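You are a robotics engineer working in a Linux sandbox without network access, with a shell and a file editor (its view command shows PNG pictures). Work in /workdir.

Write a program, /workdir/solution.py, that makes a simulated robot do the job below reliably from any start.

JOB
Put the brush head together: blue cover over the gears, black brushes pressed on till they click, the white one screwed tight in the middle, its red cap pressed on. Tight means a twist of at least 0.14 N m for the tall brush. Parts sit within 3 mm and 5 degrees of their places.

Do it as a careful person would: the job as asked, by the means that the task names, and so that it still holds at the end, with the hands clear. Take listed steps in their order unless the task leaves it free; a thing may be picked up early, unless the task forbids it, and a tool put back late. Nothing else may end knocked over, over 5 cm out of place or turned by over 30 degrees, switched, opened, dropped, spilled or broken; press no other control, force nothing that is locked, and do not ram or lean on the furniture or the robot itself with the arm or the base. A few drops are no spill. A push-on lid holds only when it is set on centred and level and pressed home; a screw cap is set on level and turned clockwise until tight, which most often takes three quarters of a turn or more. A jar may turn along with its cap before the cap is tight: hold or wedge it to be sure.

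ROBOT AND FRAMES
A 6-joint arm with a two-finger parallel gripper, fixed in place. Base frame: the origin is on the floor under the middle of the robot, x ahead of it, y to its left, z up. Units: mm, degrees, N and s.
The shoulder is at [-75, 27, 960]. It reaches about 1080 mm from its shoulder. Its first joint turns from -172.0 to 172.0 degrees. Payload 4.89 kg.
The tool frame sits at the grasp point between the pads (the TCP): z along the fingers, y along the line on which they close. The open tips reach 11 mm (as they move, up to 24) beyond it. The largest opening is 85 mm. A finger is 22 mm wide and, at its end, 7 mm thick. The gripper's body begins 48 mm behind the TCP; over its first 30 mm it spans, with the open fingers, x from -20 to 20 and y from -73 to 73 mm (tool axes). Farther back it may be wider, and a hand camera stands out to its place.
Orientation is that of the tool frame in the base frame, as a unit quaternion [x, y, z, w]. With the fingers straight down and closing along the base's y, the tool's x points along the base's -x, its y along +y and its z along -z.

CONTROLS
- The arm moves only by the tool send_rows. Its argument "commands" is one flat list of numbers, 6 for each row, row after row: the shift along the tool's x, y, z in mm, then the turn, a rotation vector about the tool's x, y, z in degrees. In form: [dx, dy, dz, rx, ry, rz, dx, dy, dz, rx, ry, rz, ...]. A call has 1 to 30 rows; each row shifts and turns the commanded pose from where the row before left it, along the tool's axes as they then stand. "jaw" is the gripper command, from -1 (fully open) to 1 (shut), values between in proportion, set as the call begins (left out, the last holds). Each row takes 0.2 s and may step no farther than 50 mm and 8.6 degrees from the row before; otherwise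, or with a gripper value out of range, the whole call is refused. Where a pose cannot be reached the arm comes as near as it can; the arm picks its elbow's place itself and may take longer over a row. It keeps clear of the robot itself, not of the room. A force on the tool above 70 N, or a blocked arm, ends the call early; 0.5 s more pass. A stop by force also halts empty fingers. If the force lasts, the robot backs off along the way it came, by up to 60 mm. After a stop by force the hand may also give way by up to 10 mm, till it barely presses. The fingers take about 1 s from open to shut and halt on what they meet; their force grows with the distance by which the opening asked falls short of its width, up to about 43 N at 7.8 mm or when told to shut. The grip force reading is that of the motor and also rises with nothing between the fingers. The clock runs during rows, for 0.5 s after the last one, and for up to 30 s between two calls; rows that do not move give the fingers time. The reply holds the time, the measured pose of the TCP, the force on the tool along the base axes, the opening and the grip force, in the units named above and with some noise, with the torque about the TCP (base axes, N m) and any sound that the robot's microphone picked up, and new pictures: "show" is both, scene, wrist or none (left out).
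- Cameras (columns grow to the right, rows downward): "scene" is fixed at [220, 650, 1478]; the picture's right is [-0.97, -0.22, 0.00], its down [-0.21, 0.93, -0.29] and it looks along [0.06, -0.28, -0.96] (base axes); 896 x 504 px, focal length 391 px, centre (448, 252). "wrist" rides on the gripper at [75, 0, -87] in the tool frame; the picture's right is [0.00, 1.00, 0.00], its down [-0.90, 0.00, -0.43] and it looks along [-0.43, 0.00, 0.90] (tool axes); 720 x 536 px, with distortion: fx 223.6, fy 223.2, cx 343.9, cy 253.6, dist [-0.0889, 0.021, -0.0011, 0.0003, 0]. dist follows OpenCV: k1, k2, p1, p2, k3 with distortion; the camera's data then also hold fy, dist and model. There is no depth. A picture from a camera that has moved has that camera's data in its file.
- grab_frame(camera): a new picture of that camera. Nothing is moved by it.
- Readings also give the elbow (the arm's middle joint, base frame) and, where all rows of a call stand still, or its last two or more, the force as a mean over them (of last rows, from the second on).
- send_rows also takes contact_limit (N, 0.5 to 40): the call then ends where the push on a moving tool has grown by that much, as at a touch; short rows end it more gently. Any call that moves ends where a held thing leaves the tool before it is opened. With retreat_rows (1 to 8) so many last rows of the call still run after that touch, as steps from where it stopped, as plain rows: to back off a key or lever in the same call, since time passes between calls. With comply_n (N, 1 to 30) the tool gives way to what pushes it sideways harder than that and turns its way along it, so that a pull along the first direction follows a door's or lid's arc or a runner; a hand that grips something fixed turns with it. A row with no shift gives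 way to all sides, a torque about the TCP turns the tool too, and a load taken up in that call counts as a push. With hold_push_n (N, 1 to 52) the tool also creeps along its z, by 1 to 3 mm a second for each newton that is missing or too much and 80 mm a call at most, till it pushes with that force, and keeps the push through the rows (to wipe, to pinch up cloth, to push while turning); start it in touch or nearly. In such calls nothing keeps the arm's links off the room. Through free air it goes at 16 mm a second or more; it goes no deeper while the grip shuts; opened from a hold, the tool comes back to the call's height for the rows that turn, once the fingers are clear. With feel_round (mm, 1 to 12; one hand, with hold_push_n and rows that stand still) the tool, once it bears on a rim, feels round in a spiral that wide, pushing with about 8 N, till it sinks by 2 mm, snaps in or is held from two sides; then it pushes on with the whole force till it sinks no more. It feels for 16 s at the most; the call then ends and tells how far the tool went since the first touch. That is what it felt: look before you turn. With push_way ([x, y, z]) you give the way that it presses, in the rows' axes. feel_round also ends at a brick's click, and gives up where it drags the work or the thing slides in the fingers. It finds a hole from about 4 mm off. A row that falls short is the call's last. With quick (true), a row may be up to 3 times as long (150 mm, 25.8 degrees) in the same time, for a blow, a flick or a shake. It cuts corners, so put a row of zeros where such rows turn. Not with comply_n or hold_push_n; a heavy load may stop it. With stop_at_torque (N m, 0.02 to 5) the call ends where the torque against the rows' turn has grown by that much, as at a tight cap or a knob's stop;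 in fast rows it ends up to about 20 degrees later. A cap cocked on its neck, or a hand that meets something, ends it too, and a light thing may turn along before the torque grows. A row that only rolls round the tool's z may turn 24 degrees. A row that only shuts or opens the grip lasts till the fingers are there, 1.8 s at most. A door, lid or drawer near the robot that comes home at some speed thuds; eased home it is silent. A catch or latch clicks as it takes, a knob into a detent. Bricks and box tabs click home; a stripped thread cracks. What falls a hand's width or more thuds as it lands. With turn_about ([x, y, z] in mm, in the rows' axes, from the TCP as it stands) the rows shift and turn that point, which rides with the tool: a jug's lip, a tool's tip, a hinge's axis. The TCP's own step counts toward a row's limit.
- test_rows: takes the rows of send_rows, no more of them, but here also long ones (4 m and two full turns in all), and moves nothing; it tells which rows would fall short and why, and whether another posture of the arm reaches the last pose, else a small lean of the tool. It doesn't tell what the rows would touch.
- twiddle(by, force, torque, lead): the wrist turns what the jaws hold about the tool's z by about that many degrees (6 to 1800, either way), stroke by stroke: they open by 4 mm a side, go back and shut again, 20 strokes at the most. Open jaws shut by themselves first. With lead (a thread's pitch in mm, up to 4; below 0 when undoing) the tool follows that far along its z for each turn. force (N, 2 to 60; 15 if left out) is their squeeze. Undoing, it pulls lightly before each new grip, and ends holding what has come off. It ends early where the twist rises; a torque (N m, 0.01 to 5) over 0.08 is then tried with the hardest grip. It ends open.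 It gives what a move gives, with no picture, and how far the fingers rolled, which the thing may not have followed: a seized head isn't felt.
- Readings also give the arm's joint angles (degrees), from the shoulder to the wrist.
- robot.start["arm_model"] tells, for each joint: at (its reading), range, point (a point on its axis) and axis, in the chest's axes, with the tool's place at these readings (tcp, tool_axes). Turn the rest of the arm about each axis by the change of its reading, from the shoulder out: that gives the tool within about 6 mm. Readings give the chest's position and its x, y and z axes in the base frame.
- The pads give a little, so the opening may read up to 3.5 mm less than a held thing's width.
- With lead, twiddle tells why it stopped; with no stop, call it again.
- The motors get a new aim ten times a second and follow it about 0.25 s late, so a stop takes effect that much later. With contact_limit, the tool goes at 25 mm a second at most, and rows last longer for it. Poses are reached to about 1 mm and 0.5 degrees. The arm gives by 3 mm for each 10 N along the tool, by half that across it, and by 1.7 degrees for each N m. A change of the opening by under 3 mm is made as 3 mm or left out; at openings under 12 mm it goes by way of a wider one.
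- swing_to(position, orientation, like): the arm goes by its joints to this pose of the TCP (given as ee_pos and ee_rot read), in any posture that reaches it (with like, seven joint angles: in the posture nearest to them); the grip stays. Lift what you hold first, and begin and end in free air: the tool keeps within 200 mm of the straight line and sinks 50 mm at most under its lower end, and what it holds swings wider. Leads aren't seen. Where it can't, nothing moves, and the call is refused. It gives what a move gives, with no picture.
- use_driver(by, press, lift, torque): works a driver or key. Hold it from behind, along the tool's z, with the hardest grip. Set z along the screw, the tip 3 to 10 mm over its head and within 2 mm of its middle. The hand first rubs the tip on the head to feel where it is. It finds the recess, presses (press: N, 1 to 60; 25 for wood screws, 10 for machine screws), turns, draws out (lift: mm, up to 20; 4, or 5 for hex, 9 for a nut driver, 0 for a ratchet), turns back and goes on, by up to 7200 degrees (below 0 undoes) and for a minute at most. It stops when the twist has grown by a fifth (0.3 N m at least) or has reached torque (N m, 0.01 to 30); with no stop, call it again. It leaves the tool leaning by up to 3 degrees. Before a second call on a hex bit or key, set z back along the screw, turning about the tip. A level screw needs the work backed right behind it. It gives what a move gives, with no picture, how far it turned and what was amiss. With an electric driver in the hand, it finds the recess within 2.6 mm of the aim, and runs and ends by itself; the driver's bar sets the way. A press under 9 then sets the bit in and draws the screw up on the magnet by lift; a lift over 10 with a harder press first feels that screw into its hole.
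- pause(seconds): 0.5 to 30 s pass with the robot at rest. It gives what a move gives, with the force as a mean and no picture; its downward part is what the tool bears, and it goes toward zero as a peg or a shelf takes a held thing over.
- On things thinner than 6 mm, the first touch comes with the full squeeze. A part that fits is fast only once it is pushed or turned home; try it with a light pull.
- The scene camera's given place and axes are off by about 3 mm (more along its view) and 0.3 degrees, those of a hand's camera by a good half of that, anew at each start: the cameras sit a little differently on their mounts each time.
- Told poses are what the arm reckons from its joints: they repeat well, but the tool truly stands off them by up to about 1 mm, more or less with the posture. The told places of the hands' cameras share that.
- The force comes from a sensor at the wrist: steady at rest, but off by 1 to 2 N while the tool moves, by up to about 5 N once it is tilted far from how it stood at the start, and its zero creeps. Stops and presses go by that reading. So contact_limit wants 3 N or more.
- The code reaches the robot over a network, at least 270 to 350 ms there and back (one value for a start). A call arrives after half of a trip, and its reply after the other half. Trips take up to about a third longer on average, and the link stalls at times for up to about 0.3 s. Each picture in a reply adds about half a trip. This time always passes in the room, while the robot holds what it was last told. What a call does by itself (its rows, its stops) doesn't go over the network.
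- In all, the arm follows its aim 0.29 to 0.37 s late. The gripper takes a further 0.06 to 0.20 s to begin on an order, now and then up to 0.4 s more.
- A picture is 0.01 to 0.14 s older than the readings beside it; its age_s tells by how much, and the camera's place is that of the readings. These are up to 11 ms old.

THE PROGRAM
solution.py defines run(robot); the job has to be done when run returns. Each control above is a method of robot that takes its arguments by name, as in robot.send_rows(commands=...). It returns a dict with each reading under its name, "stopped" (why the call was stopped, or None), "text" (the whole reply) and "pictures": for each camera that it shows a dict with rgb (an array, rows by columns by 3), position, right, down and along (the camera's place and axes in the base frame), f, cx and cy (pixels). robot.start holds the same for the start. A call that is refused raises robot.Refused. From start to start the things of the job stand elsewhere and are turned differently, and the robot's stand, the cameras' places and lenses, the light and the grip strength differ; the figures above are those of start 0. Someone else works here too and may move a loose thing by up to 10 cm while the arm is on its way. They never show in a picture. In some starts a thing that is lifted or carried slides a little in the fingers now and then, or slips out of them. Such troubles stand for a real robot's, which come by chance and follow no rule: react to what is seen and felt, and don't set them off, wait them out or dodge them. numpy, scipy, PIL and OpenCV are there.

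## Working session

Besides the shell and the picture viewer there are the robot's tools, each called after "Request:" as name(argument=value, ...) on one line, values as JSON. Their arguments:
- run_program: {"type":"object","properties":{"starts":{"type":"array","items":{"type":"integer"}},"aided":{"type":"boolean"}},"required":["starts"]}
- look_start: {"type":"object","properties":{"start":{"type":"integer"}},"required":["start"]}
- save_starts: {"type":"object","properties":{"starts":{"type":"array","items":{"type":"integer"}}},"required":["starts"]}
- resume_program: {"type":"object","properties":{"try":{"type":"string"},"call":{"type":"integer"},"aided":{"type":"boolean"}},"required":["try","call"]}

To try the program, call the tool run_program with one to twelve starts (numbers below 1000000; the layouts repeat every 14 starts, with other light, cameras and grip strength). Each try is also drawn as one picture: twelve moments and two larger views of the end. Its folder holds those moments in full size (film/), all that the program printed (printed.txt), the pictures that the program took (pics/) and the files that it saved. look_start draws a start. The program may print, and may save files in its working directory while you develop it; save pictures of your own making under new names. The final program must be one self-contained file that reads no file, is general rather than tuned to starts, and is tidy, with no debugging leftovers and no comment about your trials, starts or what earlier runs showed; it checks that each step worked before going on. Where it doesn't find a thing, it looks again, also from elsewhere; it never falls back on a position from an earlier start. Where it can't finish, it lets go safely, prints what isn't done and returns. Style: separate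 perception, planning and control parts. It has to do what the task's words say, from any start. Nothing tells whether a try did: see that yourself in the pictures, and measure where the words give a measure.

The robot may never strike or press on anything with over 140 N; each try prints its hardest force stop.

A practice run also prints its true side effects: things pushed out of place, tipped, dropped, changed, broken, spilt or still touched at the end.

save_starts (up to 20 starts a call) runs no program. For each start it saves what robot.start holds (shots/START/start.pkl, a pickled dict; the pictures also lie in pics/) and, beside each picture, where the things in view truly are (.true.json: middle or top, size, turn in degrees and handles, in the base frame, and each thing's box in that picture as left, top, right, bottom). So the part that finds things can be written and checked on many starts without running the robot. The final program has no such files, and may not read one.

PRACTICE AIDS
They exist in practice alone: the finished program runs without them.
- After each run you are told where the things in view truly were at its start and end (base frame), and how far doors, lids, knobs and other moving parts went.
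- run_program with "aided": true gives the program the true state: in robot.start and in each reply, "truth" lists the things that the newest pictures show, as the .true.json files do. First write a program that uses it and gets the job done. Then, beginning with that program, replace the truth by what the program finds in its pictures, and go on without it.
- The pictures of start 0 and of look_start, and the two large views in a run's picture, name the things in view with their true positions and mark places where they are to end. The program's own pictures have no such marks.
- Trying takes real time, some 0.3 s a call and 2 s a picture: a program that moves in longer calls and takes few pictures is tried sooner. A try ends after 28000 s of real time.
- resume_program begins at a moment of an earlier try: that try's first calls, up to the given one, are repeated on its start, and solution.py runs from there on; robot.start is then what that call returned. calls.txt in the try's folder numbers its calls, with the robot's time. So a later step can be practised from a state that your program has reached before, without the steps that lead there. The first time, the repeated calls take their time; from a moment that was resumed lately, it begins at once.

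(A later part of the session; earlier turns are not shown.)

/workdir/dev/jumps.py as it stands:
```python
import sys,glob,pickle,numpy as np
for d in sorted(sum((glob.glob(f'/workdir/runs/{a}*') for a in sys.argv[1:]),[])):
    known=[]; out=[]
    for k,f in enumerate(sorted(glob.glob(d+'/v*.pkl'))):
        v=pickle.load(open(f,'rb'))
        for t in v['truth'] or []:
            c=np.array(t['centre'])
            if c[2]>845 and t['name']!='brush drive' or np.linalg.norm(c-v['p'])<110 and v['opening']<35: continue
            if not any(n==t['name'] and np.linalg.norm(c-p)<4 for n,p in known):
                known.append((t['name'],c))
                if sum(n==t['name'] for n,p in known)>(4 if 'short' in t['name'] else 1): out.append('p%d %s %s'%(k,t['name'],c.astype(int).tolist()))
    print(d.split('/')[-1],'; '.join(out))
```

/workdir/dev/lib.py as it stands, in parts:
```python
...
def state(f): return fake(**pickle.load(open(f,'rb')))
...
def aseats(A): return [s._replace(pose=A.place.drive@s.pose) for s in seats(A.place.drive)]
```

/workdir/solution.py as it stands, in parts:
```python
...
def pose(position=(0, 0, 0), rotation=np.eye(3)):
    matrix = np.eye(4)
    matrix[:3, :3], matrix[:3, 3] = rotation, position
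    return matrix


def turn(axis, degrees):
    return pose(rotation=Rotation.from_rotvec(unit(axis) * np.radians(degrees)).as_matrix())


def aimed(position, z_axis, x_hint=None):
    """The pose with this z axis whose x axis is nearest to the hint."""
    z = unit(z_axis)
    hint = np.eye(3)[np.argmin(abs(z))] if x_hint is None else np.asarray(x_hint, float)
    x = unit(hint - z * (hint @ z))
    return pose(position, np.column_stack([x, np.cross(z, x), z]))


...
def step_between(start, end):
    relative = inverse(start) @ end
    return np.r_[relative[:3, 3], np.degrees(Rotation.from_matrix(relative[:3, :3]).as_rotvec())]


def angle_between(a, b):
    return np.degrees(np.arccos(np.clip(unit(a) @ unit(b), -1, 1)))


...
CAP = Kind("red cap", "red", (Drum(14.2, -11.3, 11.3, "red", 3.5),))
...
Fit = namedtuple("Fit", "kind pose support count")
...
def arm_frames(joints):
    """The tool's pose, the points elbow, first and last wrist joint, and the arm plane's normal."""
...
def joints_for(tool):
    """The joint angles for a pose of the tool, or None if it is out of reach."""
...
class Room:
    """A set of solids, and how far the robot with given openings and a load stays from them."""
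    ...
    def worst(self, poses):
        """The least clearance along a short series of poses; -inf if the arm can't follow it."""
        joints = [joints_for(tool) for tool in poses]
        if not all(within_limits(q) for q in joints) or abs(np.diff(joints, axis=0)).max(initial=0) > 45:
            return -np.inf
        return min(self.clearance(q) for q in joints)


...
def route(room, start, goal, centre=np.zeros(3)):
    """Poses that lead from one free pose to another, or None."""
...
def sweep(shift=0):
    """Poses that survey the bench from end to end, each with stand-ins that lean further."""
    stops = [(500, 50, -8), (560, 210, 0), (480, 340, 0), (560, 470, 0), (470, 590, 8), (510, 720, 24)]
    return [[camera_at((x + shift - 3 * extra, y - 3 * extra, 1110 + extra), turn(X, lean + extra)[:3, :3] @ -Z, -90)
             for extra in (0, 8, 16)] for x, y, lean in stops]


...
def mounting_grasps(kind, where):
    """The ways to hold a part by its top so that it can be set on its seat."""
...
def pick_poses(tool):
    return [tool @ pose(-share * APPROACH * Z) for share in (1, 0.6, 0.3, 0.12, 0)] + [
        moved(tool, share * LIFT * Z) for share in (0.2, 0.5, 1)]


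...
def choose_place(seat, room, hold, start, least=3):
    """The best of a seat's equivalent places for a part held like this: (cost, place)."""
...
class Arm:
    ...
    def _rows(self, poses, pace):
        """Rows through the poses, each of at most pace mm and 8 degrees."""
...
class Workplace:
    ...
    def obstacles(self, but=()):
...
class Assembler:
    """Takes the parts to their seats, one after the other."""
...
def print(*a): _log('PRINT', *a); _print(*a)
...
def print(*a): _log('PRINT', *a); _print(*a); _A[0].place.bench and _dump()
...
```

Request:
run_program(starts=[100,101,102,103,104,105,106,107,108,109,110,111])

```text
start 100: the program ran to its end; ended at 1550 s after 590 calls; force stops 0; side effects: none; picture: runs/024_start100/film.png
truly, at the start (base frame, mm): brush drive middle [480.0, 660.0, 786.0], turned -90.0 degrees; gear cover middle [412.0, 919.0, 778.0], turned -90.0 degrees; short brush middle [542.0, 509.0, 785.0], turned -139.0 degrees; short brush middle [486.0, 341.0, 784.0], turned -16.0 degrees; short brush middle [340.0, 567.0, 777.0], turned 90.0 degrees; short brush middle [631.0, 344.0, 777.0], turned 42.0 degrees; tall brush middle [332.0, 488.0, 782.0], turned 108.0 degrees; bumper cap middle [445.0, 487.0, 770.0], turned -37.0 degrees; brush head brush board middle [470.0, 415.0, 762.0], turned -90.0 degrees
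truly, at the end (base frame, mm): brush drive middle [480.0, 660.0, 786.0], turned -90.0 degrees; gear cover middle [480.0, 660.0, 795.0], turned -90.0 degrees; short brush middle [523.0, 703.0, 864.0], turned -160.0 degrees; short brush middle [523.0, 617.0, 864.0], turned -107.0 degrees; short brush middle [437.0, 617.0, 864.0], turned -166.0 degrees; short brush middle [437.0, 703.0, 864.0], turned 63.0 degrees; tall brush middle [480.0, 660.0, 888.0], turned 55.0 degrees; bumper cap middle [584.0, 301.0, 765.0], turned 180.0 degrees; brush head brush board middle [470.0, 415.0, 762.0], turned -90.0 degrees
truly, parts that move: cutlery burnisher power switch turns from 0 (shut) to 90 (open) degrees: 90 at the start, 90 to 90 on the way, 90 at the end; cutlery burnisher lid turns from 0 (shut) to 83 (open) degrees: -0 at the start, -0 to -0 on the way, -0 at the end
red cap: it slipped out of the fingers
red cap: every attempt failed; giving up
Not done: red cap is not mounted

start 101: the program ran to its end; ended at 1026 s after 430 calls; force stops 0; side effects: none; picture: runs/024_start101/film.png
truly, at the start (base frame, mm): brush drive middle [504.0, 673.0, 786.0], turned -85.0 degrees; gear cover middle [445.0, 948.0, 779.0], turned -49.0 degrees; short brush middle [394.0, 342.0, 785.0], turned -54.0 degrees; short brush middle [501.0, 316.0, 832.0], turned 123.0 degrees; short brush middle [341.0, 545.0, 777.0], turned 95.0 degrees; short brush middle [637.0, 240.0, 777.0], turned -51.0 degrees; tall brush middle [652.0, 482.0, 778.0], turned -20.0 degrees; bumper cap middle [473.0, 217.0, 762.0], turned 90.0 degrees
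truly, at the end (base frame, mm): brush drive middle [504.0, 673.0, 786.0], turned -85.0 degrees; gear cover middle [505.0, 673.0, 795.0], turned -85.0 degrees; short brush middle [550.0, 634.0, 864.0], turned 173.0 degrees; short brush middle [458.0, 713.0, 864.0], turned 128.0 degrees; short brush middle [544.0, 720.0, 864.0], turned -169.0 degrees; short brush middle [465.0, 627.0, 864.0], turned 25.0 degrees; tall brush middle [504.0, 673.0, 888.0], turned 16.0 degrees; bumper cap middle [504.0, 673.0, 986.0], turned 99.0 degrees
truly, parts that move: cutlery burnisher power switch turns from 0 (shut) to 90 (open) degrees: 90 at the start, 90 to 90 on the way, 90 at the end; cutlery burnisher lid turns from 0 (shut) to 83 (open) degrees: -0 at the start, -0 to -0 on the way, -0 at the end; table spoon drawer slides from 0 (shut) to 361 (open) mm: 0 at the start, 0 to 0 on the way, 0 at the end
black brush: it slipped out of the fingers
black brush: it slipped out of the fingers
The brush head is assembled.

start 102: the program ran to its end; ended at 901 s after 363 calls; force stops 0; side effects: none; picture: runs/024_start102/film.png
truly, at the start (base frame, mm): brush drive middle [574.0, 592.0, 786.0], turned 86.0 degrees; gear cover middle [512.0, 840.0, 776.0], turned -85.0 degrees; short brush middle [529.0, 418.0, 785.0], turned 51.0 degrees; short brush middle [431.0, 308.0, 777.0], turned 85.0 degrees; short brush middle [537.0, 341.0, 832.0], turned 84.0 degrees; short brush middle [772.0, 259.0, 776.0], turned -176.0 degrees; tall brush middle [550.0, 261.0, 786.0], turned 146.0 degrees; bumper cap middle [449.0, 544.0, 762.0], turned 164.0 degrees
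truly, at the end (base frame, mm): brush drive middle [574.0, 592.0, 786.0], turned 86.0 degrees; gear cover middle [574.0, 592.0, 795.0], turned -94.0 degrees; short brush middle [614.0, 546.0, 864.0], turned -172.0 degrees; short brush middle [620.0, 632.0, 864.0], turned -168.0 degrees; short brush middle [534.0, 637.0, 864.0], turned 81.0 degrees; short brush middle [528.0, 552.0, 864.0], turned 147.0 degrees; tall brush middle [574.0, 592.0, 888.0], turned -169.0 degrees; bumper cap middle [574.0, 592.0, 986.0], turned 175.0 degrees
truly, parts that move: cutlery burnisher lid turns from 0 (shut) to 83 (open) degrees: -0 at the start, -0 to -0 on the way, -0 at the end
The brush head is assembled.

start 103: the program ran to its end; ended at 860 s after 351 calls; force stops 0; side effects: none; picture: runs/024_start103/film.png
truly, at the start (base frame, mm): brush drive middle [543.0, 613.0, 786.0], turned 18.0 degrees; gear cover middle [415.0, 847.0, 774.0], turned -175.0 degrees; short brush middle [598.0, 396.0, 777.0], turned 164.0 degrees; short brush middle [334.0, 559.0, 777.0], turned 165.0 degrees; short brush middle [347.0, 375.0, 777.0], turned -59.0 degrees; short brush middle [600.0, 276.0, 780.0], turned 54.0 degrees; tall brush middle [482.0, 368.0, 786.0], turned -26.0 degrees; bumper cap middle [378.0, 275.0, 768.0], turned -174.0 degrees; brush head brush board middle [470.0, 365.0, 762.0], turned -90.0 degrees; cutlery burnisher lid middle [980.0, 242.0, 1107.0], turned to -0.0 degrees (shut 0.0, open 83.0)
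truly, at the end (base frame, mm): brush drive middle [543.0, 613.0, 786.0], turned 18.0 degrees; gear cover middle [542.0, 613.0, 795.0], turned -162.0 degrees; short brush middle [515.0, 559.0, 864.0], turned -134.0 degrees; short brush middle [597.0, 586.0, 864.0], turned -117.0 degrees; short brush middle [570.0, 667.0, 864.0], turned -116.0 degrees; short brush middle [488.0, 640.0, 864.0], turned -2.0 degrees; tall brush middle [543.0, 613.0, 888.0], turned 141.0 degrees; bumper cap middle [543.0, 613.0, 986.0], turned 157.0 degrees; brush head brush board middle [470.0, 365.0, 762.0], turned -90.0 degrees; cutlery burnisher lid middle [980.0, 242.0, 1107.0], turned to -0.0 degrees (shut 0.0, open 83.0)
truly, parts that move: cutlery burnisher lid turns from 0 (shut) to 83 (open) degrees: -0 at the start, -0 to -0 on the way, -0 at the end; cutlery burnisher power switch turns from 0 (shut) to 90 (open) degrees: 90 at the start, 90 to 90 on the way, 90 at the end
The brush head is assembled.

start 104: the program ran to its end; ended at 8 s after 4 calls; force stops 0; side effects: none; picture: runs/024_start104/film.png
truly, at the start (base frame, mm): brush drive middle [520.0, 672.0, 786.0], turned 8.0 degrees; gear cover middle [431.0, 943.0, 779.0], turned -134.0 degrees; short brush middle [374.0, 417.0, 785.0], turned -34.0 degrees; short brush middle [596.0, 462.0, 777.0], turned -71.0 degrees; short brush middle [386.0, 591.0, 776.0], turned 70.0 degrees; short brush middle [555.0, 241.0, 777.0], turned 22.0 degrees; tall brush middle [477.0, 453.0, 856.0], turned 158.0 degrees; bumper cap middle [334.0, 666.0, 762.0], turned 19.0 degrees
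truly, at the end (base frame, mm): brush drive middle [520.0, 672.0, 786.0], turned 8.0 degrees; gear cover middle [431.0, 943.0, 779.0], turned -134.0 degrees; short brush middle [374.0, 417.0, 785.0], turned -34.0 degrees; short brush middle [596.0, 462.0, 777.0], turned -71.0 degrees; short brush middle [386.0, 591.0, 776.0], turned 70.0 degrees; short brush middle [555.0, 241.0, 777.0], turned 22.0 degrees; tall brush middle [477.0, 453.0, 856.0], turned 158.0 degrees; bumper cap middle [334.0, 666.0, 762.0], turned 19.0 degrees
blue cover: the arm fell short of its goal; giving up
Not done: blue cover is not mounted; black brush is not mounted; black brush is not mounted; black brush is not mounted; black brush is not mounted; white brush is not mounted; red cap is not mounted

start 105: the program ran to its end; ended at 516 s after 239 calls; force stops 0; side effects: none; picture: runs/024_start105/film.png
truly, at the start (base frame, mm): brush drive middle [498.0, 607.0, 786.0], turned -80.0 degrees; gear cover middle [425.0, 867.0, 778.0], turned -4.0 degrees; short brush middle [477.0, 361.0, 784.0], turned -150.0 degrees; short brush middle [390.0, 210.0, 780.0], turned 26.0 degrees; short brush middle [611.0, 287.0, 777.0], turned 166.0 degrees; short brush middle [315.0, 285.0, 777.0], turned -152.0 degrees; tall brush middle [603.0, 446.0, 782.0], turned 66.0 degrees; bumper cap middle [558.0, 199.0, 762.0], turned -108.0 degrees; cutlery burnisher power switch middle [830.0, 9.0, 935.0], turned to 90.0 degrees (shut 0.0, open 90.0); cutlery burnisher lid middle [980.0, 242.0, 1107.0], turned to -0.0 degrees (shut 0.0, open 83.0)
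truly, at the end (base frame, mm): brush drive middle [498.0, 607.0, 786.0], turned -80.0 degrees; gear cover middle [499.0, 606.0, 795.0], turned 10.0 degrees; short brush middle [533.0, 656.0, 864.0], turned -142.0 degrees; short brush middle [548.0, 572.0, 864.0], turned 10.0 degrees; short brush middle [611.0, 287.0, 777.0], turned 166.0 degrees; short brush middle [313.0, 284.0, 776.0], turned -156.0 degrees; tall brush middle [608.0, 454.0, 782.0], turned 63.0 degrees; bumper cap middle [558.0, 199.0, 762.0], turned -108.0 degrees; cutlery burnisher power switch middle [830.0, 9.0, 935.0], turned to 90.0 degrees (shut 0.0, open 90.0); cutlery burnisher lid middle [980.0, 242.0, 1107.0], turned to -0.0 degrees (shut 0.0, open 83.0)
truly, parts that move: cutlery burnisher power switch turns from 0 (shut) to 90 (open) degrees: 90 at the start, 90 to 90 on the way, 90 at the end; cutlery burnisher lid turns from 0 (shut) to 83 (open) degrees: -0 at the start, -0 to -0 on the way, -0 at the end
black brush: it slipped out of the fingers
black brush: the arm fell short of its goal
black brush: the arm fell short of its goal
black brush: the arm fell short of its goal
black brush: the arm fell short of its goal
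black brush: the arm fell short of its goal
black brush: the arm fell short of its goal
black brush: the arm fell short of its goal
black brush: the arm fell short of its goal
black brush: the arm fell short of its goal
black brush: the arm fell short of its goal
black brush: the arm fell short of its goal
black brush: every attempt failed; giving up
Not done: black brush is not mounted; black brush is not mounted; white brush is not mounted; red cap is not mounted

start 106: the program ran to its end; ended at 868 s after 356 calls; force stops 0; side effects: none; picture: runs/024_start106/film.png
truly, at the start (base frame, mm): brush drive middle [630.0, 610.0, 786.0], turned -90.0 degrees; gear cover middle [651.0, 827.0, 779.0], turned 51.0 degrees; short brush middle [495.0, 513.0, 777.0], turned -82.0 degrees; short brush middle [746.0, 450.0, 777.0], turned -50.0 degrees; short brush middle [538.0, 390.0, 785.0], turned 115.0 degrees; short brush middle [507.0, 313.0, 781.0], turned 178.0 degrees; tall brush middle [694.0, 365.0, 786.0], turned -178.0 degrees; bumper cap middle [608.0, 168.0, 762.0], turned 87.0 degrees; brush head brush board middle [620.0, 365.0, 762.0], turned -90.0 degrees
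truly, at the end (base frame, mm): brush drive middle [630.0, 610.0, 786.0], turned -90.0 degrees; gear cover middle [631.0, 610.0, 795.0], turned 90.0 degrees; short brush middle [673.0, 653.0, 864.0], turned 179.0 degrees; short brush middle [587.0, 567.0, 864.0], turned -178.0 degrees; short brush middle [673.0, 567.0, 864.0], turned 139.0 degrees; short brush middle [587.0, 653.0, 864.0], turned -141.0 degrees; tall brush middle [630.0, 610.0, 888.0], turned 160.0 degrees; bumper cap middle [630.0, 610.0, 986.0], turned 165.0 degrees; brush head brush board middle [620.0, 365.0, 762.0], turned -90.0 degrees
truly, parts that move: cutlery burnisher lid turns from 0 (shut) to 83 (open) degrees: -0 at the start, -0 to -0 on the way, -0 at the end
The brush head is assembled.

start 107: the program ran to its end; ended at 927 s after 390 calls; force stops 0; side effects: none; picture: runs/024_start107/film.png
truly, at the start (base frame, mm): brush drive middle [442.0, 676.0, 786.0], turned -88.0 degrees; gear cover middle [364.0, 972.0, 776.0], turned 176.0 degrees; short brush middle [555.0, 214.0, 777.0], turned 96.0 degrees; short brush middle [595.0, 493.0, 777.0], turned -138.0 degrees; short brush middle [485.0, 480.0, 832.0], turned -99.0 degrees; short brush middle [466.0, 171.0, 777.0], turned -122.0 degrees; tall brush middle [357.0, 391.0, 786.0], turned 64.0 degrees; bumper cap middle [322.0, 320.0, 768.0], turned -130.0 degrees; brush head brush board middle [429.0, 403.0, 762.0], turned -99.0 degrees
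truly, at the end (base frame, mm): brush drive middle [442.0, 676.0, 786.0], turned -88.0 degrees; gear cover middle [442.0, 677.0, 795.0], turned 93.0 degrees; short brush middle [400.0, 632.0, 864.0], turned 52.0 degrees; short brush middle [486.0, 635.0, 864.0], turned -21.0 degrees; short brush middle [397.0, 718.0, 864.0], turned -67.0 degrees; short brush middle [483.0, 721.0, 864.0], turned -121.0 degrees; tall brush middle [442.0, 676.0, 888.0], turned -173.0 degrees; bumper cap middle [442.0, 676.0, 986.0], turned -71.0 degrees; brush head brush board middle [429.0, 403.0, 762.0], turned -99.0 degrees
truly, parts that move: cutlery burnisher power switch turns from 0 (shut) to 90 (open) degrees: 90 at the start, 90 to 90 on the way, 90 at the end; cutlery burnisher lid turns from 0 (shut) to 83 (open) degrees: -0 at the start, -0 to -0 on the way, -0 at the end
black brush: it is not where it was
The brush head is assembled.

start 108: the program ran to its end; ended at 1271 s after 528 calls; force stops 0; side effects: none; picture: runs/024_start108/film.png
truly, at the start (base frame, mm): brush drive middle [580.0, 660.0, 786.0], turned -90.0 degrees; gear cover middle [528.0, 849.0, 776.0], turned 98.0 degrees; short brush middle [458.0, 541.0, 778.0], turned 112.0 degrees; short brush middle [430.0, 394.0, 777.0], turned 27.0 degrees; short brush middle [407.0, 625.0, 777.0], turned -118.0 degrees; short brush middle [698.0, 311.0, 776.0], turned 48.0 degrees; tall brush middle [741.0, 486.0, 778.0], turned -146.0 degrees; bumper cap middle [488.0, 238.0, 762.0], turned -136.0 degrees; brush head brush board middle [570.0, 415.0, 762.0], turned -90.0 degrees
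truly, at the end (base frame, mm): brush drive middle [580.0, 660.0, 786.0], turned -90.0 degrees; gear cover middle [579.0, 660.0, 795.0], turned 90.0 degrees; short brush middle [537.0, 617.0, 864.0], turned 55.0 degrees; short brush middle [537.0, 703.0, 864.0], turned -145.0 degrees; short brush middle [623.0, 703.0, 864.0], turned 138.0 degrees; short brush middle [623.0, 617.0, 864.0], turned -5.0 degrees; tall brush middle [580.0, 660.0, 888.0], turned -75.0 degrees; bumper cap middle [580.0, 660.0, 986.0], turned -73.0 degrees; brush head brush board middle [570.0, 415.0, 762.0], turned -90.0 degrees
truly, parts that move: cutlery burnisher lid turns from 0 (shut) to 83 (open) degrees: -0 at the start, -0 to -0 on the way, -0 at the end; cutlery burnisher power switch turns from 0 (shut) to 90 (open) degrees: 90 at the start, 90 to 90 on the way, 90 at the end
black brush: it slipped out of the fingers
black brush: it slipped out of the fingers
white brush: it slipped out of the fingers
white brush: something is in the way over its seat
The brush head is assembled.

start 109: the program ran to its end; ended at 1062 s after 447 calls; force stops 0; side effects: none; picture: runs/024_start109/film.png
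truly, at the start (base frame, mm): brush drive middle [580.0, 610.0, 786.0], turned -90.0 degrees; gear cover middle [596.0, 904.0, 776.0], turned -84.0 degrees; short brush middle [556.0, 435.0, 785.0], turned -60.0 degrees; short brush middle [536.0, 251.0, 785.0], turned 102.0 degrees; short brush middle [710.0, 504.0, 777.0], turned -6.0 degrees; short brush middle [644.0, 248.0, 784.0], turned 148.0 degrees; tall brush middle [437.0, 484.0, 778.0], turned 62.0 degrees; bumper cap middle [463.0, 373.0, 762.0], turned -6.0 degrees
truly, at the end (base frame, mm): brush drive middle [580.0, 610.0, 786.0], turned -90.0 degrees; gear cover middle [581.0, 609.0, 795.0], turned -90.0 degrees; short brush middle [537.0, 567.0, 864.0], turned -151.0 degrees; short brush middle [537.0, 653.0, 864.0], turned 150.0 degrees; short brush middle [623.0, 567.0, 864.0], turned 168.0 degrees; short brush middle [623.0, 653.0, 864.0], turned 171.0 degrees; tall brush middle [580.0, 610.0, 888.0], turned -179.0 degrees; bumper cap middle [580.0, 610.0, 986.0], turned 47.0 degrees
truly, parts that move: cutlery burnisher lid turns from 0 (shut) to 83 (open) degrees: -0 at the start, -0 to -0 on the way, -0 at the end
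black brush: it slipped out of the fingers
The brush head is assembled.

start 110: the program ran to its end; ended at 952 s after 404 calls; force stops 0; side effects: none; picture: runs/024_start110/film.png
truly, at the start (base frame, mm): brush drive middle [601.0, 664.0, 786.0], turned -92.0 degrees; gear cover middle [591.0, 886.0, 778.0], turned -127.0 degrees; short brush middle [505.0, 231.0, 777.0], turned -151.0 degrees; short brush middle [452.0, 568.0, 776.0], turned 92.0 degrees; short brush middle [442.0, 670.0, 777.0], turned 61.0 degrees; short brush middle [460.0, 416.0, 780.0], turned 98.0 degrees; tall brush middle [701.0, 340.0, 778.0], turned 81.0 degrees; bumper cap middle [436.0, 339.0, 762.0], turned -42.0 degrees; brush head brush board middle [570.0, 415.0, 762.0], turned -90.0 degrees
truly, at the end (base frame, mm): brush drive middle [601.0, 664.0, 786.0], turned -92.0 degrees; gear cover middle [601.0, 664.0, 795.0], turned -92.0 degrees; short brush middle [559.0, 708.0, 864.0], turned 178.0 degrees; short brush middle [643.0, 620.0, 864.0], turned 10.0 degrees; short brush middle [557.0, 622.0, 864.0], turned 84.0 degrees; short brush middle [645.0, 706.0, 864.0], turned -171.0 degrees; tall brush middle [601.0, 664.0, 888.0], turned -155.0 degrees; bumper cap middle [601.0, 664.0, 986.0], turned 18.0 degrees; brush head brush board middle [570.0, 415.0, 762.0], turned -90.0 degrees
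truly, parts that move: cutlery burnisher power switch turns from 0 (shut) to 90 (open) degrees: 90 at the start, 90 to 90 on the way, 90 at the end; cutlery burnisher lid turns from 0 (shut) to 83 (open) degrees: -0 at the start, -0 to -0 on the way, -0 at the end
black brush: it slipped out of the fingers
white brush: it slipped out of the fingers
The brush head is assembled.

start 111: the program ran to its end; ended at 987 s after 427 calls; force stops 0; side effects: none; picture: runs/024_start111/film.png
truly, at the start (base frame, mm): brush drive middle [644.0, 703.0, 786.0], turned -95.0 degrees; gear cover middle [464.0, 918.0, 777.0], turned 175.0 degrees; short brush middle [652.0, 247.0, 777.0], turned -177.0 degrees; short brush middle [728.0, 435.0, 776.0], turned -113.0 degrees; short brush middle [493.0, 717.0, 777.0], turned 81.0 degrees; short brush middle [521.0, 283.0, 777.0], turned 92.0 degrees; tall brush middle [436.0, 482.0, 778.0], turned -32.0 degrees; bumper cap middle [725.0, 536.0, 762.0], turned 12.0 degrees
truly, at the end (base frame, mm): brush drive middle [644.0, 703.0, 786.0], turned -95.0 degrees; gear cover middle [644.0, 702.0, 795.0], turned 175.0 degrees; short brush middle [683.0, 656.0, 864.0], turned -50.0 degrees; short brush middle [597.0, 664.0, 864.0], turned -10.0 degrees; short brush middle [606.0, 750.0, 864.0], turned -171.0 degrees; short brush middle [691.0, 741.0, 864.0], turned -155.0 degrees; tall brush middle [644.0, 703.0, 888.0], turned -171.0 degrees; bumper cap middle [644.0, 703.0, 986.0], turned 35.0 degrees
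truly, parts that move: cutlery burnisher power switch turns from 0 (shut) to 90 (open) degrees: 90 at the start, 90 to 90 on the way, 90 at the end; cutlery burnisher lid turns from 0 (shut) to 83 (open) degrees: -0 at the start, -0 to -0 on the way, -0 at the end; table spoon drawer slides from 0 (shut) to 361 (open) mm: 0 at the start, 0 to 0 on the way, 0 at the end
black brush: it is not where it was
The brush head is assembled.
```

```bash
cd /workdir; ls runs | tail -14; cat runs/024_start104/log.txt | cut -c1-250; cat runs/024_start104/calls.txt; echo; grep -n "slipped" -B6 -A16 runs/024_start105/log.txt | cut -c1-230 | head -50
```

```text
022_start49
023_start42
024_start100
024_start101
024_start102
024_start103
024_start104
024_start105
024_start106
024_start107
024_start108
024_start109
024_start110
024_start111
[   2 #1 p-1] PRINT blue cover: the arm fell short of its goal; giving up
[   3 #2 p-1]   feel False left [-0.2  0.2 27.7] F [ 0.5 -0.9 -0.6]
[   7 #4 p-1] PRINT Not done: blue cover is not mounted; black brush is not mounted; black brush is not mounted; black brush is not mounted; black brush is not mounted; white brush is not mounted; red cap is not mounted
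1 2.0 s send_rows
2 3.3 s send_rows
3 5.9 s send_rows
4 7.4 s send_rows

58-[ 302 #127 p26]   unloaded [0.1 0.1 0.1]
59-[ 304 #128 p26] pressed True
60-[ 311 #132 p28] note 2 4 black [312.5 284.5 774. ] ax[ 41 -91  -1] s0.77 | white [607.5 454.3 780.7] ax[-90  43   7] s0.74
61-[ 311 #132 p28] LOCATE black [312.5 284.5 774. ] ax[ 41 -91  -1] s0.77 cost 1.0 slant 55 lean 36 open 44 
62-[ 333 #138 p29]   feel False left [0.6 0.1 0.4] F [ 1.9 -0.4  0. ]
63-[ 337 #140 p29] STOPPED stopped in row 8: the held thing left the tool; the commanded pose is now the measured one
64:[ 337 #140 p29] PRINT black brush: it slipped out of the fingers
65-[ 341 #142 p29]   feel False left [0.1 0.2 0.2] F [ 1.6 -0.5 -0.5]
66-[ 352 #149 p32] note 3 4 black [311.8 284.1 774.7] ax[ 41 -91   0] s0.75 | black [610.1 288.4 775.2] ax[ 97 -23  -1] s0.69 | red c [556.8 199.7 762.3] ax[  4   2 100] s0.78
67-[ 363 #155 p35] follow drive [497.5 606.6 782. ] 10.2
68-[ 366 #156 p35] PRINT black brush: the arm fell short of its goal
69-[ 377 #163 p38] follow drive [497.5 606.6 782. ] 10.2
70-[ 380 #164 p38] PRINT black brush: the arm fell short of its goal
71-[ 391 #171 p41] follow drive [497.5 606.6 782. ] 10.2
72-[ 394 #172 p41] PRINT black brush: the arm fell short of its goal
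73-[ 405 #179 p44] follow drive [497.5 606.6 782. ] 10.2
74-[ 408 #180 p44] PRINT black brush: the arm fell short of its goal
75-[ 420 #187 p47] follow drive [497.5 606.6 782. ] 10.2
76-[ 423 #188 p47] PRINT black brush: the arm fell short of its goal
77-[ 434 #195 p50] follow drive [497.5 606.6 782. ] 10.2
78-[ 437 #196 p50] PRINT black brush: the arm fell short of its goal
79-[ 448 #203 p53] follow drive [497.5 606.6 782. ] 10.2
80-[ 451 #204 p53] PRINT black brush: the arm fell short of its goal
```

```bash
cd /workdir && grep -n "LOCATE red" -A70 runs/024_start100/log.txt | cut -c1-200 | head -75; python dev/jumps.py 024 | cut -c1-400
```

```text
153:[ 918 #365 p54] LOCATE red c [443.4 487.  769.7] ax[ -2  -1 100] s0.87 cost 5.5 slant 30 lean 31 open 52 
154-[ 931 #370 p55]   feel False left [-0.3  0.1  0.5] F [-1.8  2.6 -1.1]
155-[ 937 #372 p55]   feel False left [-0.2  0.1  0. ] F [-1.2  2.5 -2.8]
156-[ 938 #373 p55] picked 28.4
157-[ 940 #374 p55] heard: thud
158-[ 940 #374 p55] STOPPED stopped in row 5: the held thing left the tool; the commanded pose is now the measured one
159-[ 940 #374 p55] PRINT red cap: it slipped out of the fingers
160-[ 944 #376 p55]   feel False left [0.2 0.6 0.9] F [-1.5  2.  -1.7]
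161-[ 958 #383 p58] note 3 1 red c [475.  516.4 771.8] ax[   1   -3 -100] s0.86
162-[ 973 #389 p61] follow drive [478.9 660.1 782. ] 0.0
163-[1015 #395 p64] note 3 1 red c [474.5 516.4 771. ] ax[   0    1 -100] s0.80
164:[1015 #395 p64] LOCATE red c [474.5 516.4 771. ] ax[   0    1 -100] s0.80 cost 5.2 slant 135 lean 45 open 37 ASIDE [585.  302.  764.2]
165-[1057 #400 p65]   feel False left [ 0.  -0.5  0.5] F [-2.   2.8 -2.1]
166-[1062 #402 p65]   feel False left [-0.5 -0.6 -0.1] F [-2.   2.4 -2.2]
167-[1064 #403 p65] picked 28.4
168-[1075 #405 p65]   feel True left [ -0.2  -0.2 -16.1] F [ 0.3  2.7 -2.5]
169-[1091 #413 p68] note 3 1 red c [584.6 302.5 765.5] ax[-9 99  8] s0.74
170:[1091 #413 p68] LOCATE red c [584.6 302.5 765.5] ax[-9 99  8] s0.74 cost 4.2 slant 90 lean 13 open 37 ASIDE [585.  302.  764.2]
171-[1104 #418 p69]   feel False left [ 0.2  0.2 -0.2] F [ 1.  -0.8  0.3]
172-[1109 #420 p69]   feel False left [-1.2  0.3  0.2] F [ 1.5 -0.8 -0.2]
173-[1111 #421 p69] picked 28.4
174-[1122 #423 p69]   feel True left [  0.2   0.5 -14.7] F [0.3 0.4 0.6]
175-[1141 #431 p72] note 3 1 red c [584.8 299.8 765. ] ax[ -4 100   9] s0.75
176:[1141 #431 p72] LOCATE red c [584.8 299.8 765. ] ax[ -4 100   9] s0.75 cost 4.5 slant 90 lean 13 open 37 ASIDE [585.  302.  764.2]
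177-[1155 #436 p73]   feel False left [-0.8 -0.4  0.1] F [ 1.5 -0.8  0.7]
178-[1161 #438 p73]   feel False left [0.6 0.  0.3] F [ 1.5 -0.5 -0.2]
179-[1162 #439 p73] picked 28.8
180-[1173 #441 p73]   feel True left [ -0.1  -0.5 -14.4] F [ 0.3  0.1 -0.1]
181-[1192 #449 p76] note 3 1 red c [584.3 302.9 764.4] ax[  -2 -100    1] s0.70
182:[1192 #449 p76] LOCATE red c [584.3 302.9 764.4] ax[  -2 -100    1] s0.70 cost 4.7 slant 90 lean 12 open 37 ASIDE [585.  302.  764.2]
183-[1206 #454 p77]   feel False left [ 0.4 -0.4  0.1] F [ 1.2 -0.4  0.5]
184-[1211 #456 p77]   feel False left [ 0.6 -0.3 -0.1] F [ 1.9 -0.2  0. ]
185-[1213 #457 p77] picked 28.4
186-[1219 #459 p77]   feel True left [ -0.3  -0.5 -14.4] F [0.9 0.2 0.7]
187-[1237 #467 p80] note 3 1 red c [581.4 301.7 764.5] ax[   1 -100    2] s0.70
188:[1237 #467 p80] LOCATE red c [581.4 301.7 764.5] ax[   1 -100    2] s0.70 cost 4.6 slant 90 lean 12 open 37 ASIDE [585.  302.  764.2]
189-[1251 #472 p81]   feel False left [0.  0.2 0.3] F [ 1.7 -0.5  0.5]
190-[1256 #474 p81]   feel False left [ 0.4 -0.5 -0.4] F [ 0.9 -0.1 -0.2]
191-[1258 #475 p81] picked 28.1
192-[1264 #477 p81]   feel True left [ -0.2  -0.1 -14.2] F [0.8 0.  0.9]
193-[1282 #485 p84] note 3 1 red c [584.4 301.8 764.2] ax[   0 -100    2] s0.69
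194:[1282 #485 p84] LOCATE red c [584.4 301.8 764.2] ax[   0 -100    2] s0.69 cost 4.8 slant 90 lean 12 open 37 ASIDE [585.  302.  764.2]
195-[1296 #490 p85]   feel False left [0.5 0.4 0.5] F [ 1.3 -0.2  0.2]
196-[1302 #492 p85]   feel False left [-0.5 -0.8 -0.4] F [ 1.2 -0.4  0. ]
197-[1304 #493 p85] picked 28.4
198-[1310 #495 p85]   feel True left [ -0.1  -0.4 -14.4] F [0.8 0.6 1. ]
199-[1328 #503 p88] note 3 1 red c [583.4 302.1 764.3] ax[ 14 -98 -14] s0.69
200:[1328 #503 p88] LOCATE red c [583.4 302.1 764.3] ax[ 14 -98 -14] s0.69 cost 4.8 slant 90 lean 14 open 37 ASIDE [585.  302.  764.2]
201-[1342 #508 p89]   feel False left [ 0.3 -0.2  0.1] F [ 1.6 -1.   0.7]
202-[1347 #510 p89]   feel False left [ 0.1 -0.1  0.8] F [ 2.1 -1.   0. ]
203-[1349 #511 p89] picked 28.1
204-[1355 #513 p89]   feel True left [ -0.1  -0.1 -15.3] F [ 0.8  0.  -0.1]
205-[1374 #521 p92] note 3 1 red c [583.7 301.3 764.1] ax[ 14 -98 -14] s0.67
206:[1374 #521 p92] LOCATE red c [583.7 301.3 764.1] ax[ 14 -98 -14] s0.67 cost 4.9 slant 90 lean 14 open 37 ASIDE [585.  302.  764.2]
207-[1388 #526 p93]   feel False left [ 0.4 -0.5  0. ] F [ 1.6 -1.2  0.8]
208-[1393 #528 p93]   feel False left [0.2 0.1 0.9] F [ 1.3 -0.8 -0.3]
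209-[1395 #529 p93] picked 28.4
210-[1401 #531 p93]   feel True left [ -0.5   0.  -15.3] F [0.5 0.2 0.8]
211-[1420 #539 p96] note 3 1 red c [583.8 300.9 764.2] ax[ 13 -98 -13] s0.68
212:[1420 #539 p96] LOCATE red c [583.8 300.9 764.2] ax[ 13 -98 -13] s0.68 cost 4.8 slant 90 lean 14 open 37 ASIDE [585.  302.  764.2]
213-[1433 #544 p97]   feel False left [ 0.2 -0.1  0.2] F [ 1.7 -1.2  1.1]
214-[1439 #546 p97]   feel False left [0.6 0.3 0.6] F [ 2.4 -0.7 -0.2]
215-[1440 #547 p97] picked 28.1
216-[1446 #549 p97]   feel True left [ -0.7  -0.1 -15.3] F [0.8 0.  1. ]
217-[1465 #557 p100] note 3 1 red c [584.  301.3 764.1] ax[ 12 -98 -14] s0.69
218:[1465 #557 p100] LOCATE red c [584.  301.3 764.1] ax[ 12 -98 -14] s0.69 cost 4.9 slant 90 lean 14 open 37 ASIDE [585.  302.  764.2]
219-[1479 #562 p101]   feel False left [-0.6  0.5  0.5] F [ 2.  -1.3  0.9]
220-[1484 #564 p101]   feel False left [-0.1 -0.3  0. ] F [ 1.8 -1.1 -0.5]
221-[1486 #565 p101] picked 28.4
222-[1492 #567 p101]   feel True left [ -0.7   0.1 -15.8] F [ 1.  -0.1  0.7]
223-[1510 #575 p104] note 3 1 red c [582.7 301.1 764.5] ax[ 11 -99 -14] s0.71
224:[1510 #575 p104] LOCATE red c [582.7 301.1 764.5] ax[ 11 -99 -14] s0.71 cost 4.7 slant 90 lean 14 open 37 ASIDE [585.  302.  764.2]
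225-[1524 #580 p105]   feel False left [0.5 0.1 0.2] F [ 1.7 -1.2  0.5]
226-[1529 #582 p105]   feel False left [0.2 0.3 0.1] F [ 2.  -1.1  0.3]
227-[1531 #583 p105] picked 28.1
024_start100 
024_start101 
024_start102 
024_start103 
024_start104 
024_start105 
024_start106 
024_start107 
024_start108 
024_start109 
024_start110 
024_start111 
```

```bash
cd /workdir && cat > /tmp/e6.py <<'E'
exec(open('/workdir/dev/lib.py').read())
import time
A=state(sorted(glob.glob('/workdir/runs/024_start100/state*'))[-1]); P=A.place; print(P.bench)
cap=Fit(CAP,aimed((584.4,301.8,764.2),(0,-1,0)),1,1); P.loose=[cap]; seat=aseats(A)[-1]
obs=P.obstacles(but=[cap])
gs=mounting_grasps(CAP,cap.pose)
R=[(Room(obs,(g.width,g.opening)).worst(pick_poses(cap.pose@g.hold)),g) for g in gs]; R.sort(key=lambda r:-r[0]); print(len(R))
for c,g in R[:6]:
    t=cap.pose@g.hold; room=Room(obs,(g.width,g.opening))
    print('  %.1f'%c,'slant',round(angle_between(g.hold[:3,2],-Z)),t[:3,2]*100,g.opening,choose_place(seat,room,g.hold,t)[0], max(room.worst([seat.pose@turn(Z,y)@g.hold]) for y in range(0,360,15)), 'flipped',max(room.worst([seat.pose@turn(Z,y)@g.hold@turn(Z,180)]) for y in range(0,360,15)))
E
python /tmp/e6.py
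cat src/[a-z]_*.py > solution.py; cat >> solution.py <<'E'

def run(robot):
    np.set_printoptions(precision=1, suppress=True)
    A = Assembler(robot); arm = A.arm; print(arm.tool[:3, 3], joints_for(arm.tool), robot.start['joint angles'])
    room = A.place.room()
    goal = next(g for g in sweep()[0] if room.worst([g]) > 14)
    way = route(room, arm.tool, goal)
    print([joints_for(w) for w in way[::8]])
    rows = arm._rows(way, 40); print(len(rows))
    print(robot.test_rows(commands=[float(v) for v in np.ravel(rows)])['text'])
    r = robot.send_rows(commands=[float(v) for v in np.ravel(rows[:30])]); print(r['text'])
E
```

```text
Bench(front=285.0, back=667.0, end=-28.0)
50
  -0.4 slant 60 [ -0.   50.  -86.6] 41 2.2086999773702747 7.1177793238691915 flipped 7.1177793238691915
  -0.5 slant 45 [ -0.   70.7 -70.7] 41 2.0091909901431126 7.665305600767901 flipped 7.665305600767901
  -0.5 slant 60 [-22.4  50.  -83.7] 52 2.205463736033376 7.117779323869103 flipped 7.1177793238689535
  -0.5 slant 60 [-22.4  50.  -83.7] 41 2.205463736033376 7.117779323869103 flipped 7.1177793238689535
  -0.5 slant 60 [ 22.4  50.  -83.7] 41 2.2121315489073163 7.1177793238689535 flipped 7.1177793238689535
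  -0.6 slant 45 [-18.3  70.7 -68.3] 41 2.013263569977453 7.665305600767921 flipped 7.665305600767921
```

Request:
run_program(starts=[104], aided=true)

```text
start 104: the program ran to its end; ended at 3 s after 2 calls; force stops 0; side effects: none; picture: runs/025_start104/film.png
truly, at the start (base frame, mm): brush drive middle [520.0, 672.0, 786.0], turned 8.0 degrees; gear cover middle [431.0, 943.0, 779.0], turned -134.0 degrees; short brush middle [374.0, 417.0, 785.0], turned -34.0 degrees; short brush middle [596.0, 462.0, 777.0], turned -71.0 degrees; short brush middle [386.0, 591.0, 776.0], turned 70.0 degrees; short brush middle [555.0, 241.0, 777.0], turned 22.0 degrees; tall brush middle [477.0, 453.0, 856.0], turned 158.0 degrees; bumper cap middle [334.0, 666.0, 762.0], turned 19.0 degrees
truly, at the end (base frame, mm): brush drive middle [520.0, 672.0, 786.0], turned 8.0 degrees; gear cover middle [431.0, 943.0, 779.0], turned -134.0 degrees; short brush middle [374.0, 417.0, 785.0], turned -34.0 degrees; short brush middle [596.0, 462.0, 777.0], turned -71.0 degrees; short brush middle [386.0, 591.0, 776.0], turned 70.0 degrees; short brush middle [555.0, 241.0, 777.0], turned 22.0 degrees; tall brush middle [477.0, 453.0, 856.0], turned 158.0 degrees; bumper cap middle [334.0, 666.0, 762.0], turned 19.0 degrees; brush head brush board middle [454.0, 423.0, 762.0], turned -90.0 degrees
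[ -48.1  487.5 1034.6] [ 87.    0.6 105.4 105.9  90.1  87. ] [87.0, 0.7, 0.0, 105.4, 106.0, 90.2, 87.0]
[array([ 86.3,  -0.1, 106.1, 105.9,  90.2,  85.3]), array([ 80.1,  -5.7, 111.7, 105.9,  90.9,  71.1]), array([ 72.8, -10.9, 116.3, 105.3,  91.6,  55.9]), array([ 64.6, -15.5, 120. , 104.4,  92.3,  39.6]), array([ 55.6, -19.1, 122.8, 103.5,  93. ,  22.6]), array([ 45.9, -21.5, 124.6, 103.1,  93.7,   4.9]), array([ 36.3, -22.3, 125.4, 103.3,  94.4, -12.7]), array([ 27.3, -21.4, 125.3, 104.2,  95.1, -29.7]), array([ 19.2, -18.8, 124. , 105.6,  95.8, -45.8]), array([ 12.4, -14.9, 121.7, 107.2,  96.5, -60.6]), array([  6.7,  -9.9, 118.2, 108.6,  97.2, -74.3]), array([  2.1,  -4.2, 113.6, 109.2,  97.9, -86.9])]
18
would fall short: row 6, 7, 8, 9, 10, 11, 12, 13, 14, 15, 16, 17, 18 (row 6: the arm would meet the robot's body; short by 31.0 mm and 4.0 degrees; another posture of the arm reaches the last pose)
clock: 2.4
ee_pos: [108.8, 380.1, 1028.5]
ee_rot: [-0.222, 0.975, -0.012, 0.015]
force: [0.0, 0.1, -0.3]
wrist_torque: [-0.01, 0.0, -0.04]
opening: 85.3
grip_force: 0.1
joint angles: [63.7, -16.0, 0.0, 120.6, 104.6, 92.2, 38.0]
elbow: [1.9, -102.0, 1368.0]
out of reach, approached as far as the arm can: row 6 (row 6: the arm would meet the robot's body; short by 31.0 mm and 4.0 degrees)
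joints allow a turn about the tool's z of: [130.0, -210.0]
chest position: [-0.0, 0.0, 960.1]
chest axes: [[1.0, -0.0001, 0.0], [0.0001, 1.0, 0.0], [0.0, 0.0, 1.0]]
```

```bash
cd /workdir && cat src/[a-z]_*.py > solution.py; cat >> solution.py <<'E'

def run(robot):
    import re
    np.set_printoptions(precision=0, suppress=True)
    A = Assembler(robot); arm = A.arm
    def test(corners):
        qs = [joints_for(arm.tool)]
        for c in corners:
            qs += list(np.linspace(qs[-1], c, 30 // len(corners) + 1)[1:])
        ps = [arm.tool] + [arm_frames(q)[0] for q in qs[1:]]
        rows = [step_between(a, b) for a, b in zip(ps, ps[1:])]
        t = robot.test_rows(commands=[float(v) for v in np.ravel(rows)])['text']
        m = re.search(r'\(row (\d+): ([^;]*)', t)
        return 'ok' if not m else '%s tool %s %s' % (qs[int(m.group(1))], ps[int(m.group(1))][:3, 3], m.group(2)[-22:])
    for q1 in (0, 30, 60, 90):
        print(q1, 'lean back high ', test([np.array([q1, 10, 90, 100, 90, 30.]), np.array([q1, -50, 110, 60, 90, 30.])]))
        print(q1, 'fold level     ', test([np.array([q1, 10, 90, 100, 90, 30.]), np.array([q1, -30, 130, 100, 90, 30.])]))
        print(q1, 'fold low       ', test([np.array([q1, 10, 90, 100, 90, 30.]), np.array([q1, -10, 145, 135, 90, 30.])]))
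    for q6 in (-150, -90, -30, 30, 90, 150):
        print(q6, 'roll           ', test([np.array([60, 10, 90, 100, 90, q6]), np.array([60, -30, 130, 100, 90, q6])]))
    print({k: v for k, v in robot.start.items() if k not in ('pictures', 'truth', 'text', 'arm_model')})
E
```

```text
(no output)
```

Request:
run_program(starts=[104,105], aided=true)

```text
start 104: the program ran to its end; ended at 6 s after 18 calls; force stops 0; side effects: none; picture: runs/026_start104/film.png
truly, at the start (base frame, mm): brush drive middle [520.0, 672.0, 786.0], turned 8.0 degrees; gear cover middle [431.0, 943.0, 779.0], turned -134.0 degrees; short brush middle [374.0, 417.0, 785.0], turned -34.0 degrees; short brush middle [596.0, 462.0, 777.0], turned -71.0 degrees; short brush middle [386.0, 591.0, 776.0], turned 70.0 degrees; short brush middle [555.0, 241.0, 777.0], turned 22.0 degrees; tall brush middle [477.0, 453.0, 856.0], turned 158.0 degrees; bumper cap middle [334.0, 666.0, 762.0], turned 19.0 degrees
truly, at the end (base frame, mm): brush drive middle [520.0, 672.0, 786.0], turned 8.0 degrees; gear cover middle [431.0, 943.0, 779.0], turned -134.0 degrees; short brush middle [374.0, 417.0, 785.0], turned -34.0 degrees; short brush middle [596.0, 462.0, 777.0], turned -71.0 degrees; short brush middle [386.0, 591.0, 776.0], turned 70.0 degrees; short brush middle [555.0, 241.0, 777.0], turned 22.0 degrees; tall brush middle [477.0, 453.0, 856.0], turned 158.0 degrees; bumper cap middle [334.0, 666.0, 762.0], turned 19.0 degrees
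0 lean back high  ok
0 fold level      ok
0 fold low        ok
30 lean back high  [ 30. -34. 105.  71.  90.  30.] tool [ 194.  232. 1200.]  meet the robot's body
30 fold level      ok
30 fold low        ok
60 lean back high  [ 60. -18.  99.  81.  90.  30.] tool [ 122.  375. 1181.]  meet the robot's body
60 fold level      [ 60. -17. 117. 100.  90.  30.] tool [ 126.  382. 1057.]  meet the robot's body
60 fold low        ok
90 lean back high  [ 90. -10.  97.  87.  90.  30.] tool [ -74.  418. 1159.]  meet the robot's body
90 fold level      [ 90. -11. 111. 100.  90.  30.] tool [ -74.  403. 1067.]  meet the robot's body
90 fold low        [ 90. -10. 145. 135.  90.  30.] tool [-74. 303. 859.]  meet the robot's body
-150 roll            [  60.  -17.  117.  100.   90. -150.] tool [ 126.  382. 1057.]  meet the robot's body
-90 roll            [ 60. -17. 117. 100.  90. -90.] tool [ 126.  382. 1057.]  meet the robot's body
-30 roll            [ 60. -17. 117. 100.  90. -30.] tool [ 126.  382. 1057.]  meet the robot's body
30 roll            [ 60. -17. 117. 100.  90.  30.] tool [ 126.  382. 1057.]  meet the robot's body
90 roll            [ 60. -17. 117. 100.  90.  90.] tool [ 126.  382. 1057.]  meet the robot's body
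150 roll            [ 60. -17. 117. 100.  90. 150.] tool [ 126.  382. 1057.]  meet the robot's body
{'stopped': None, 'clock': 0.0, 'ee_pos': [-48.1, 487.5, 1034.6], 'ee_rot': [0.0, 1.0, -0.001, 0.001], 'force': [0.3, 0.4, -0.2], 'wrist_torque': [-0.06, 0.04, 0.01], 'opening': 85.3, 'grip_force': 0.0, 'joint angles': [87.0, 0.7, 0.0, 105.4, 106.0, 90.2, 87.0], 'elbow': [53.1, 5.0, 1385.1], 'chest position': [-0.0, 0.0, 960.1], 'chest axes': [[1.0, 0.0, 0.0], [0.0, 1.0, 0.0], [0.0, 0.0, 1.0]]}

start 105: the program ran to its end; ended at 6 s after 18 calls; force stops 0; side effects: none; picture: runs/026_start105/film.png
truly, at the start (base frame, mm): brush drive middle [498.0, 607.0, 786.0], turned -80.0 degrees; gear cover middle [425.0, 867.0, 778.0], turned -4.0 degrees; short brush middle [477.0, 361.0, 784.0], turned -150.0 degrees; short brush middle [390.0, 210.0, 780.0], turned 26.0 degrees; short brush middle [611.0, 287.0, 777.0], turned 166.0 degrees; short brush middle [315.0, 285.0, 777.0], turned -152.0 degrees; tall brush middle [603.0, 446.0, 782.0], turned 66.0 degrees; bumper cap middle [558.0, 199.0, 762.0], turned -108.0 degrees; cutlery burnisher power switch middle [830.0, 9.0, 935.0], turned to 90.0 degrees (shut 0.0, open 90.0); cutlery burnisher lid middle [980.0, 242.0, 1107.0], turned to -0.0 degrees (shut 0.0, open 83.0)
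truly, at the end (base frame, mm): brush drive middle [498.0, 607.0, 786.0], turned -80.0 degrees; gear cover middle [425.0, 867.0, 778.0], turned -4.0 degrees; short brush middle [477.0, 361.0, 784.0], turned -150.0 degrees; short brush middle [390.0, 210.0, 780.0], turned 26.0 degrees; short brush middle [611.0, 287.0, 777.0], turned 166.0 degrees; short brush middle [315.0, 285.0, 777.0], turned -153.0 degrees; tall brush middle [605.0, 450.0, 782.0], turned 67.0 degrees; bumper cap middle [558.0, 199.0, 762.0], turned -108.0 degrees; cutlery burnisher power switch middle [830.0, 9.0, 935.0], turned to 90.0 degrees (shut 0.0, open 90.0); cutlery burnisher lid middle [980.0, 242.0, 1107.0], turned to -0.0 degrees (shut 0.0, open 83.0)
truly, parts that move: cutlery burnisher power switch turns from 0 (shut) to 90 (open) degrees: 90 at the start, 90 to 90 on the way, 90 at the end; cutlery burnisher lid turns from 0 (shut) to 83 (open) degrees: -0 at the start, -0 to -0 on the way, -0 at the end
0 lean back high  ok
0 fold level      ok
0 fold low        ok
30 lean back high  [ 30. -34. 105.  71.  90.  30.] tool [ 194.  232. 1200.]  meet the robot's body
30 fold level      ok
30 fold low        ok
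60 lean back high  [ 60. -18.  99.  81.  90.  30.] tool [ 122.  375. 1181.]  meet the robot's body
60 fold level      [ 60. -17. 117. 100.  90.  30.] tool [ 126.  382. 1057.]  meet the robot's body
60 fold low        ok
90 lean back high  [ 90. -10.  97.  87.  90.  30.] tool [ -74.  418. 1159.]  meet the robot's body
90 fold level      [ 90. -11. 111. 100.  90.  30.] tool [ -74.  403. 1067.]  meet the robot's body
90 fold low        [ 90. -10. 145. 135.  90.  30.] tool [-74. 303. 859.]  meet the robot's body
-150 roll            [  60.  -17.  117.  100.   90. -150.] tool [ 126.  382. 1057.]  meet the robot's body
-90 roll            [ 60. -17. 117. 100.  90. -90.] tool [ 126.  382. 1057.]  meet the robot's body
-30 roll            [ 60. -17. 117. 100.  90. -30.] tool [ 126.  382. 1057.]  meet the robot's body
30 roll            [ 60. -17. 117. 100.  90.  30.] tool [ 126.  382. 1057.]  meet the robot's body
90 roll            [ 60. -17. 117. 100.  90.  90.] tool [ 126.  382. 1057.]  meet the robot's body
150 roll            [ 60. -17. 117. 100.  90. 150.] tool [ 126.  382. 1057.]  meet the robot's body
{'stopped': None, 'clock': 0.0, 'ee_pos': [644.8, 14.3, 1072.5], 'ee_rot': [0.0, 1.0, 0.0, 0.0], 'force': [0.1, 0.0, 0.1], 'wrist_torque': [-0.01, 0.01, 0.0], 'opening': 85.2, 'grip_force': 0.0, 'joint angles': [-11.9, 11.2, 0.0, 87.9, 99.1, 90.0, -11.8], 'elbow': [142.1, -10.0, 1377.0], 'chest position': [0.1, -0.0, 960.1], 'chest axes': [[1.0, 0.0, 0.0], [0.0, 1.0, 0.0], [0.0, 0.0, 1.0]]}
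```

```bash
cd /workdir && cat src/[a-z]_*.py > solution.py; cat >> solution.py <<'E'

def run(robot):
    import re
    np.set_printoptions(precision=0, suppress=True)
    A = Assembler(robot); arm = A.arm
    def test(corners, counts):
        qs = [joints_for(arm.tool)]
        for c, n in zip(corners, counts):
            qs += list(np.linspace(qs[-1], c, n + 1)[1:])
        ps = [arm.tool] + [arm_frames(q)[0] for q in qs[1:]]
        rows = [step_between(a, b) for a, b in zip(ps, ps[1:])]
        t = robot.test_rows(commands=[float(v) for v in np.ravel(rows)])['text']
        m = re.search(r'\(row (\d+): ([^;]*)', t)
        return 'ok' if not m else '%s tool %s %s' % (qs[int(m.group(1))], ps[int(m.group(1))][:3, 3], m.group(2)[-22:])
    for q1 in range(-40, 131, 10):
        lo = -50 if q1 < 45 else -25
        print(q1, test([np.array([q1, 0, 90, 90, 90, 30.]), np.array([q1, lo, 100, 70, 90, 30.])], (5, 25)))
    print(robot.test_rows(commands=[0.0] * 5 + [3.0]))
E
```

```text
(no output)
```

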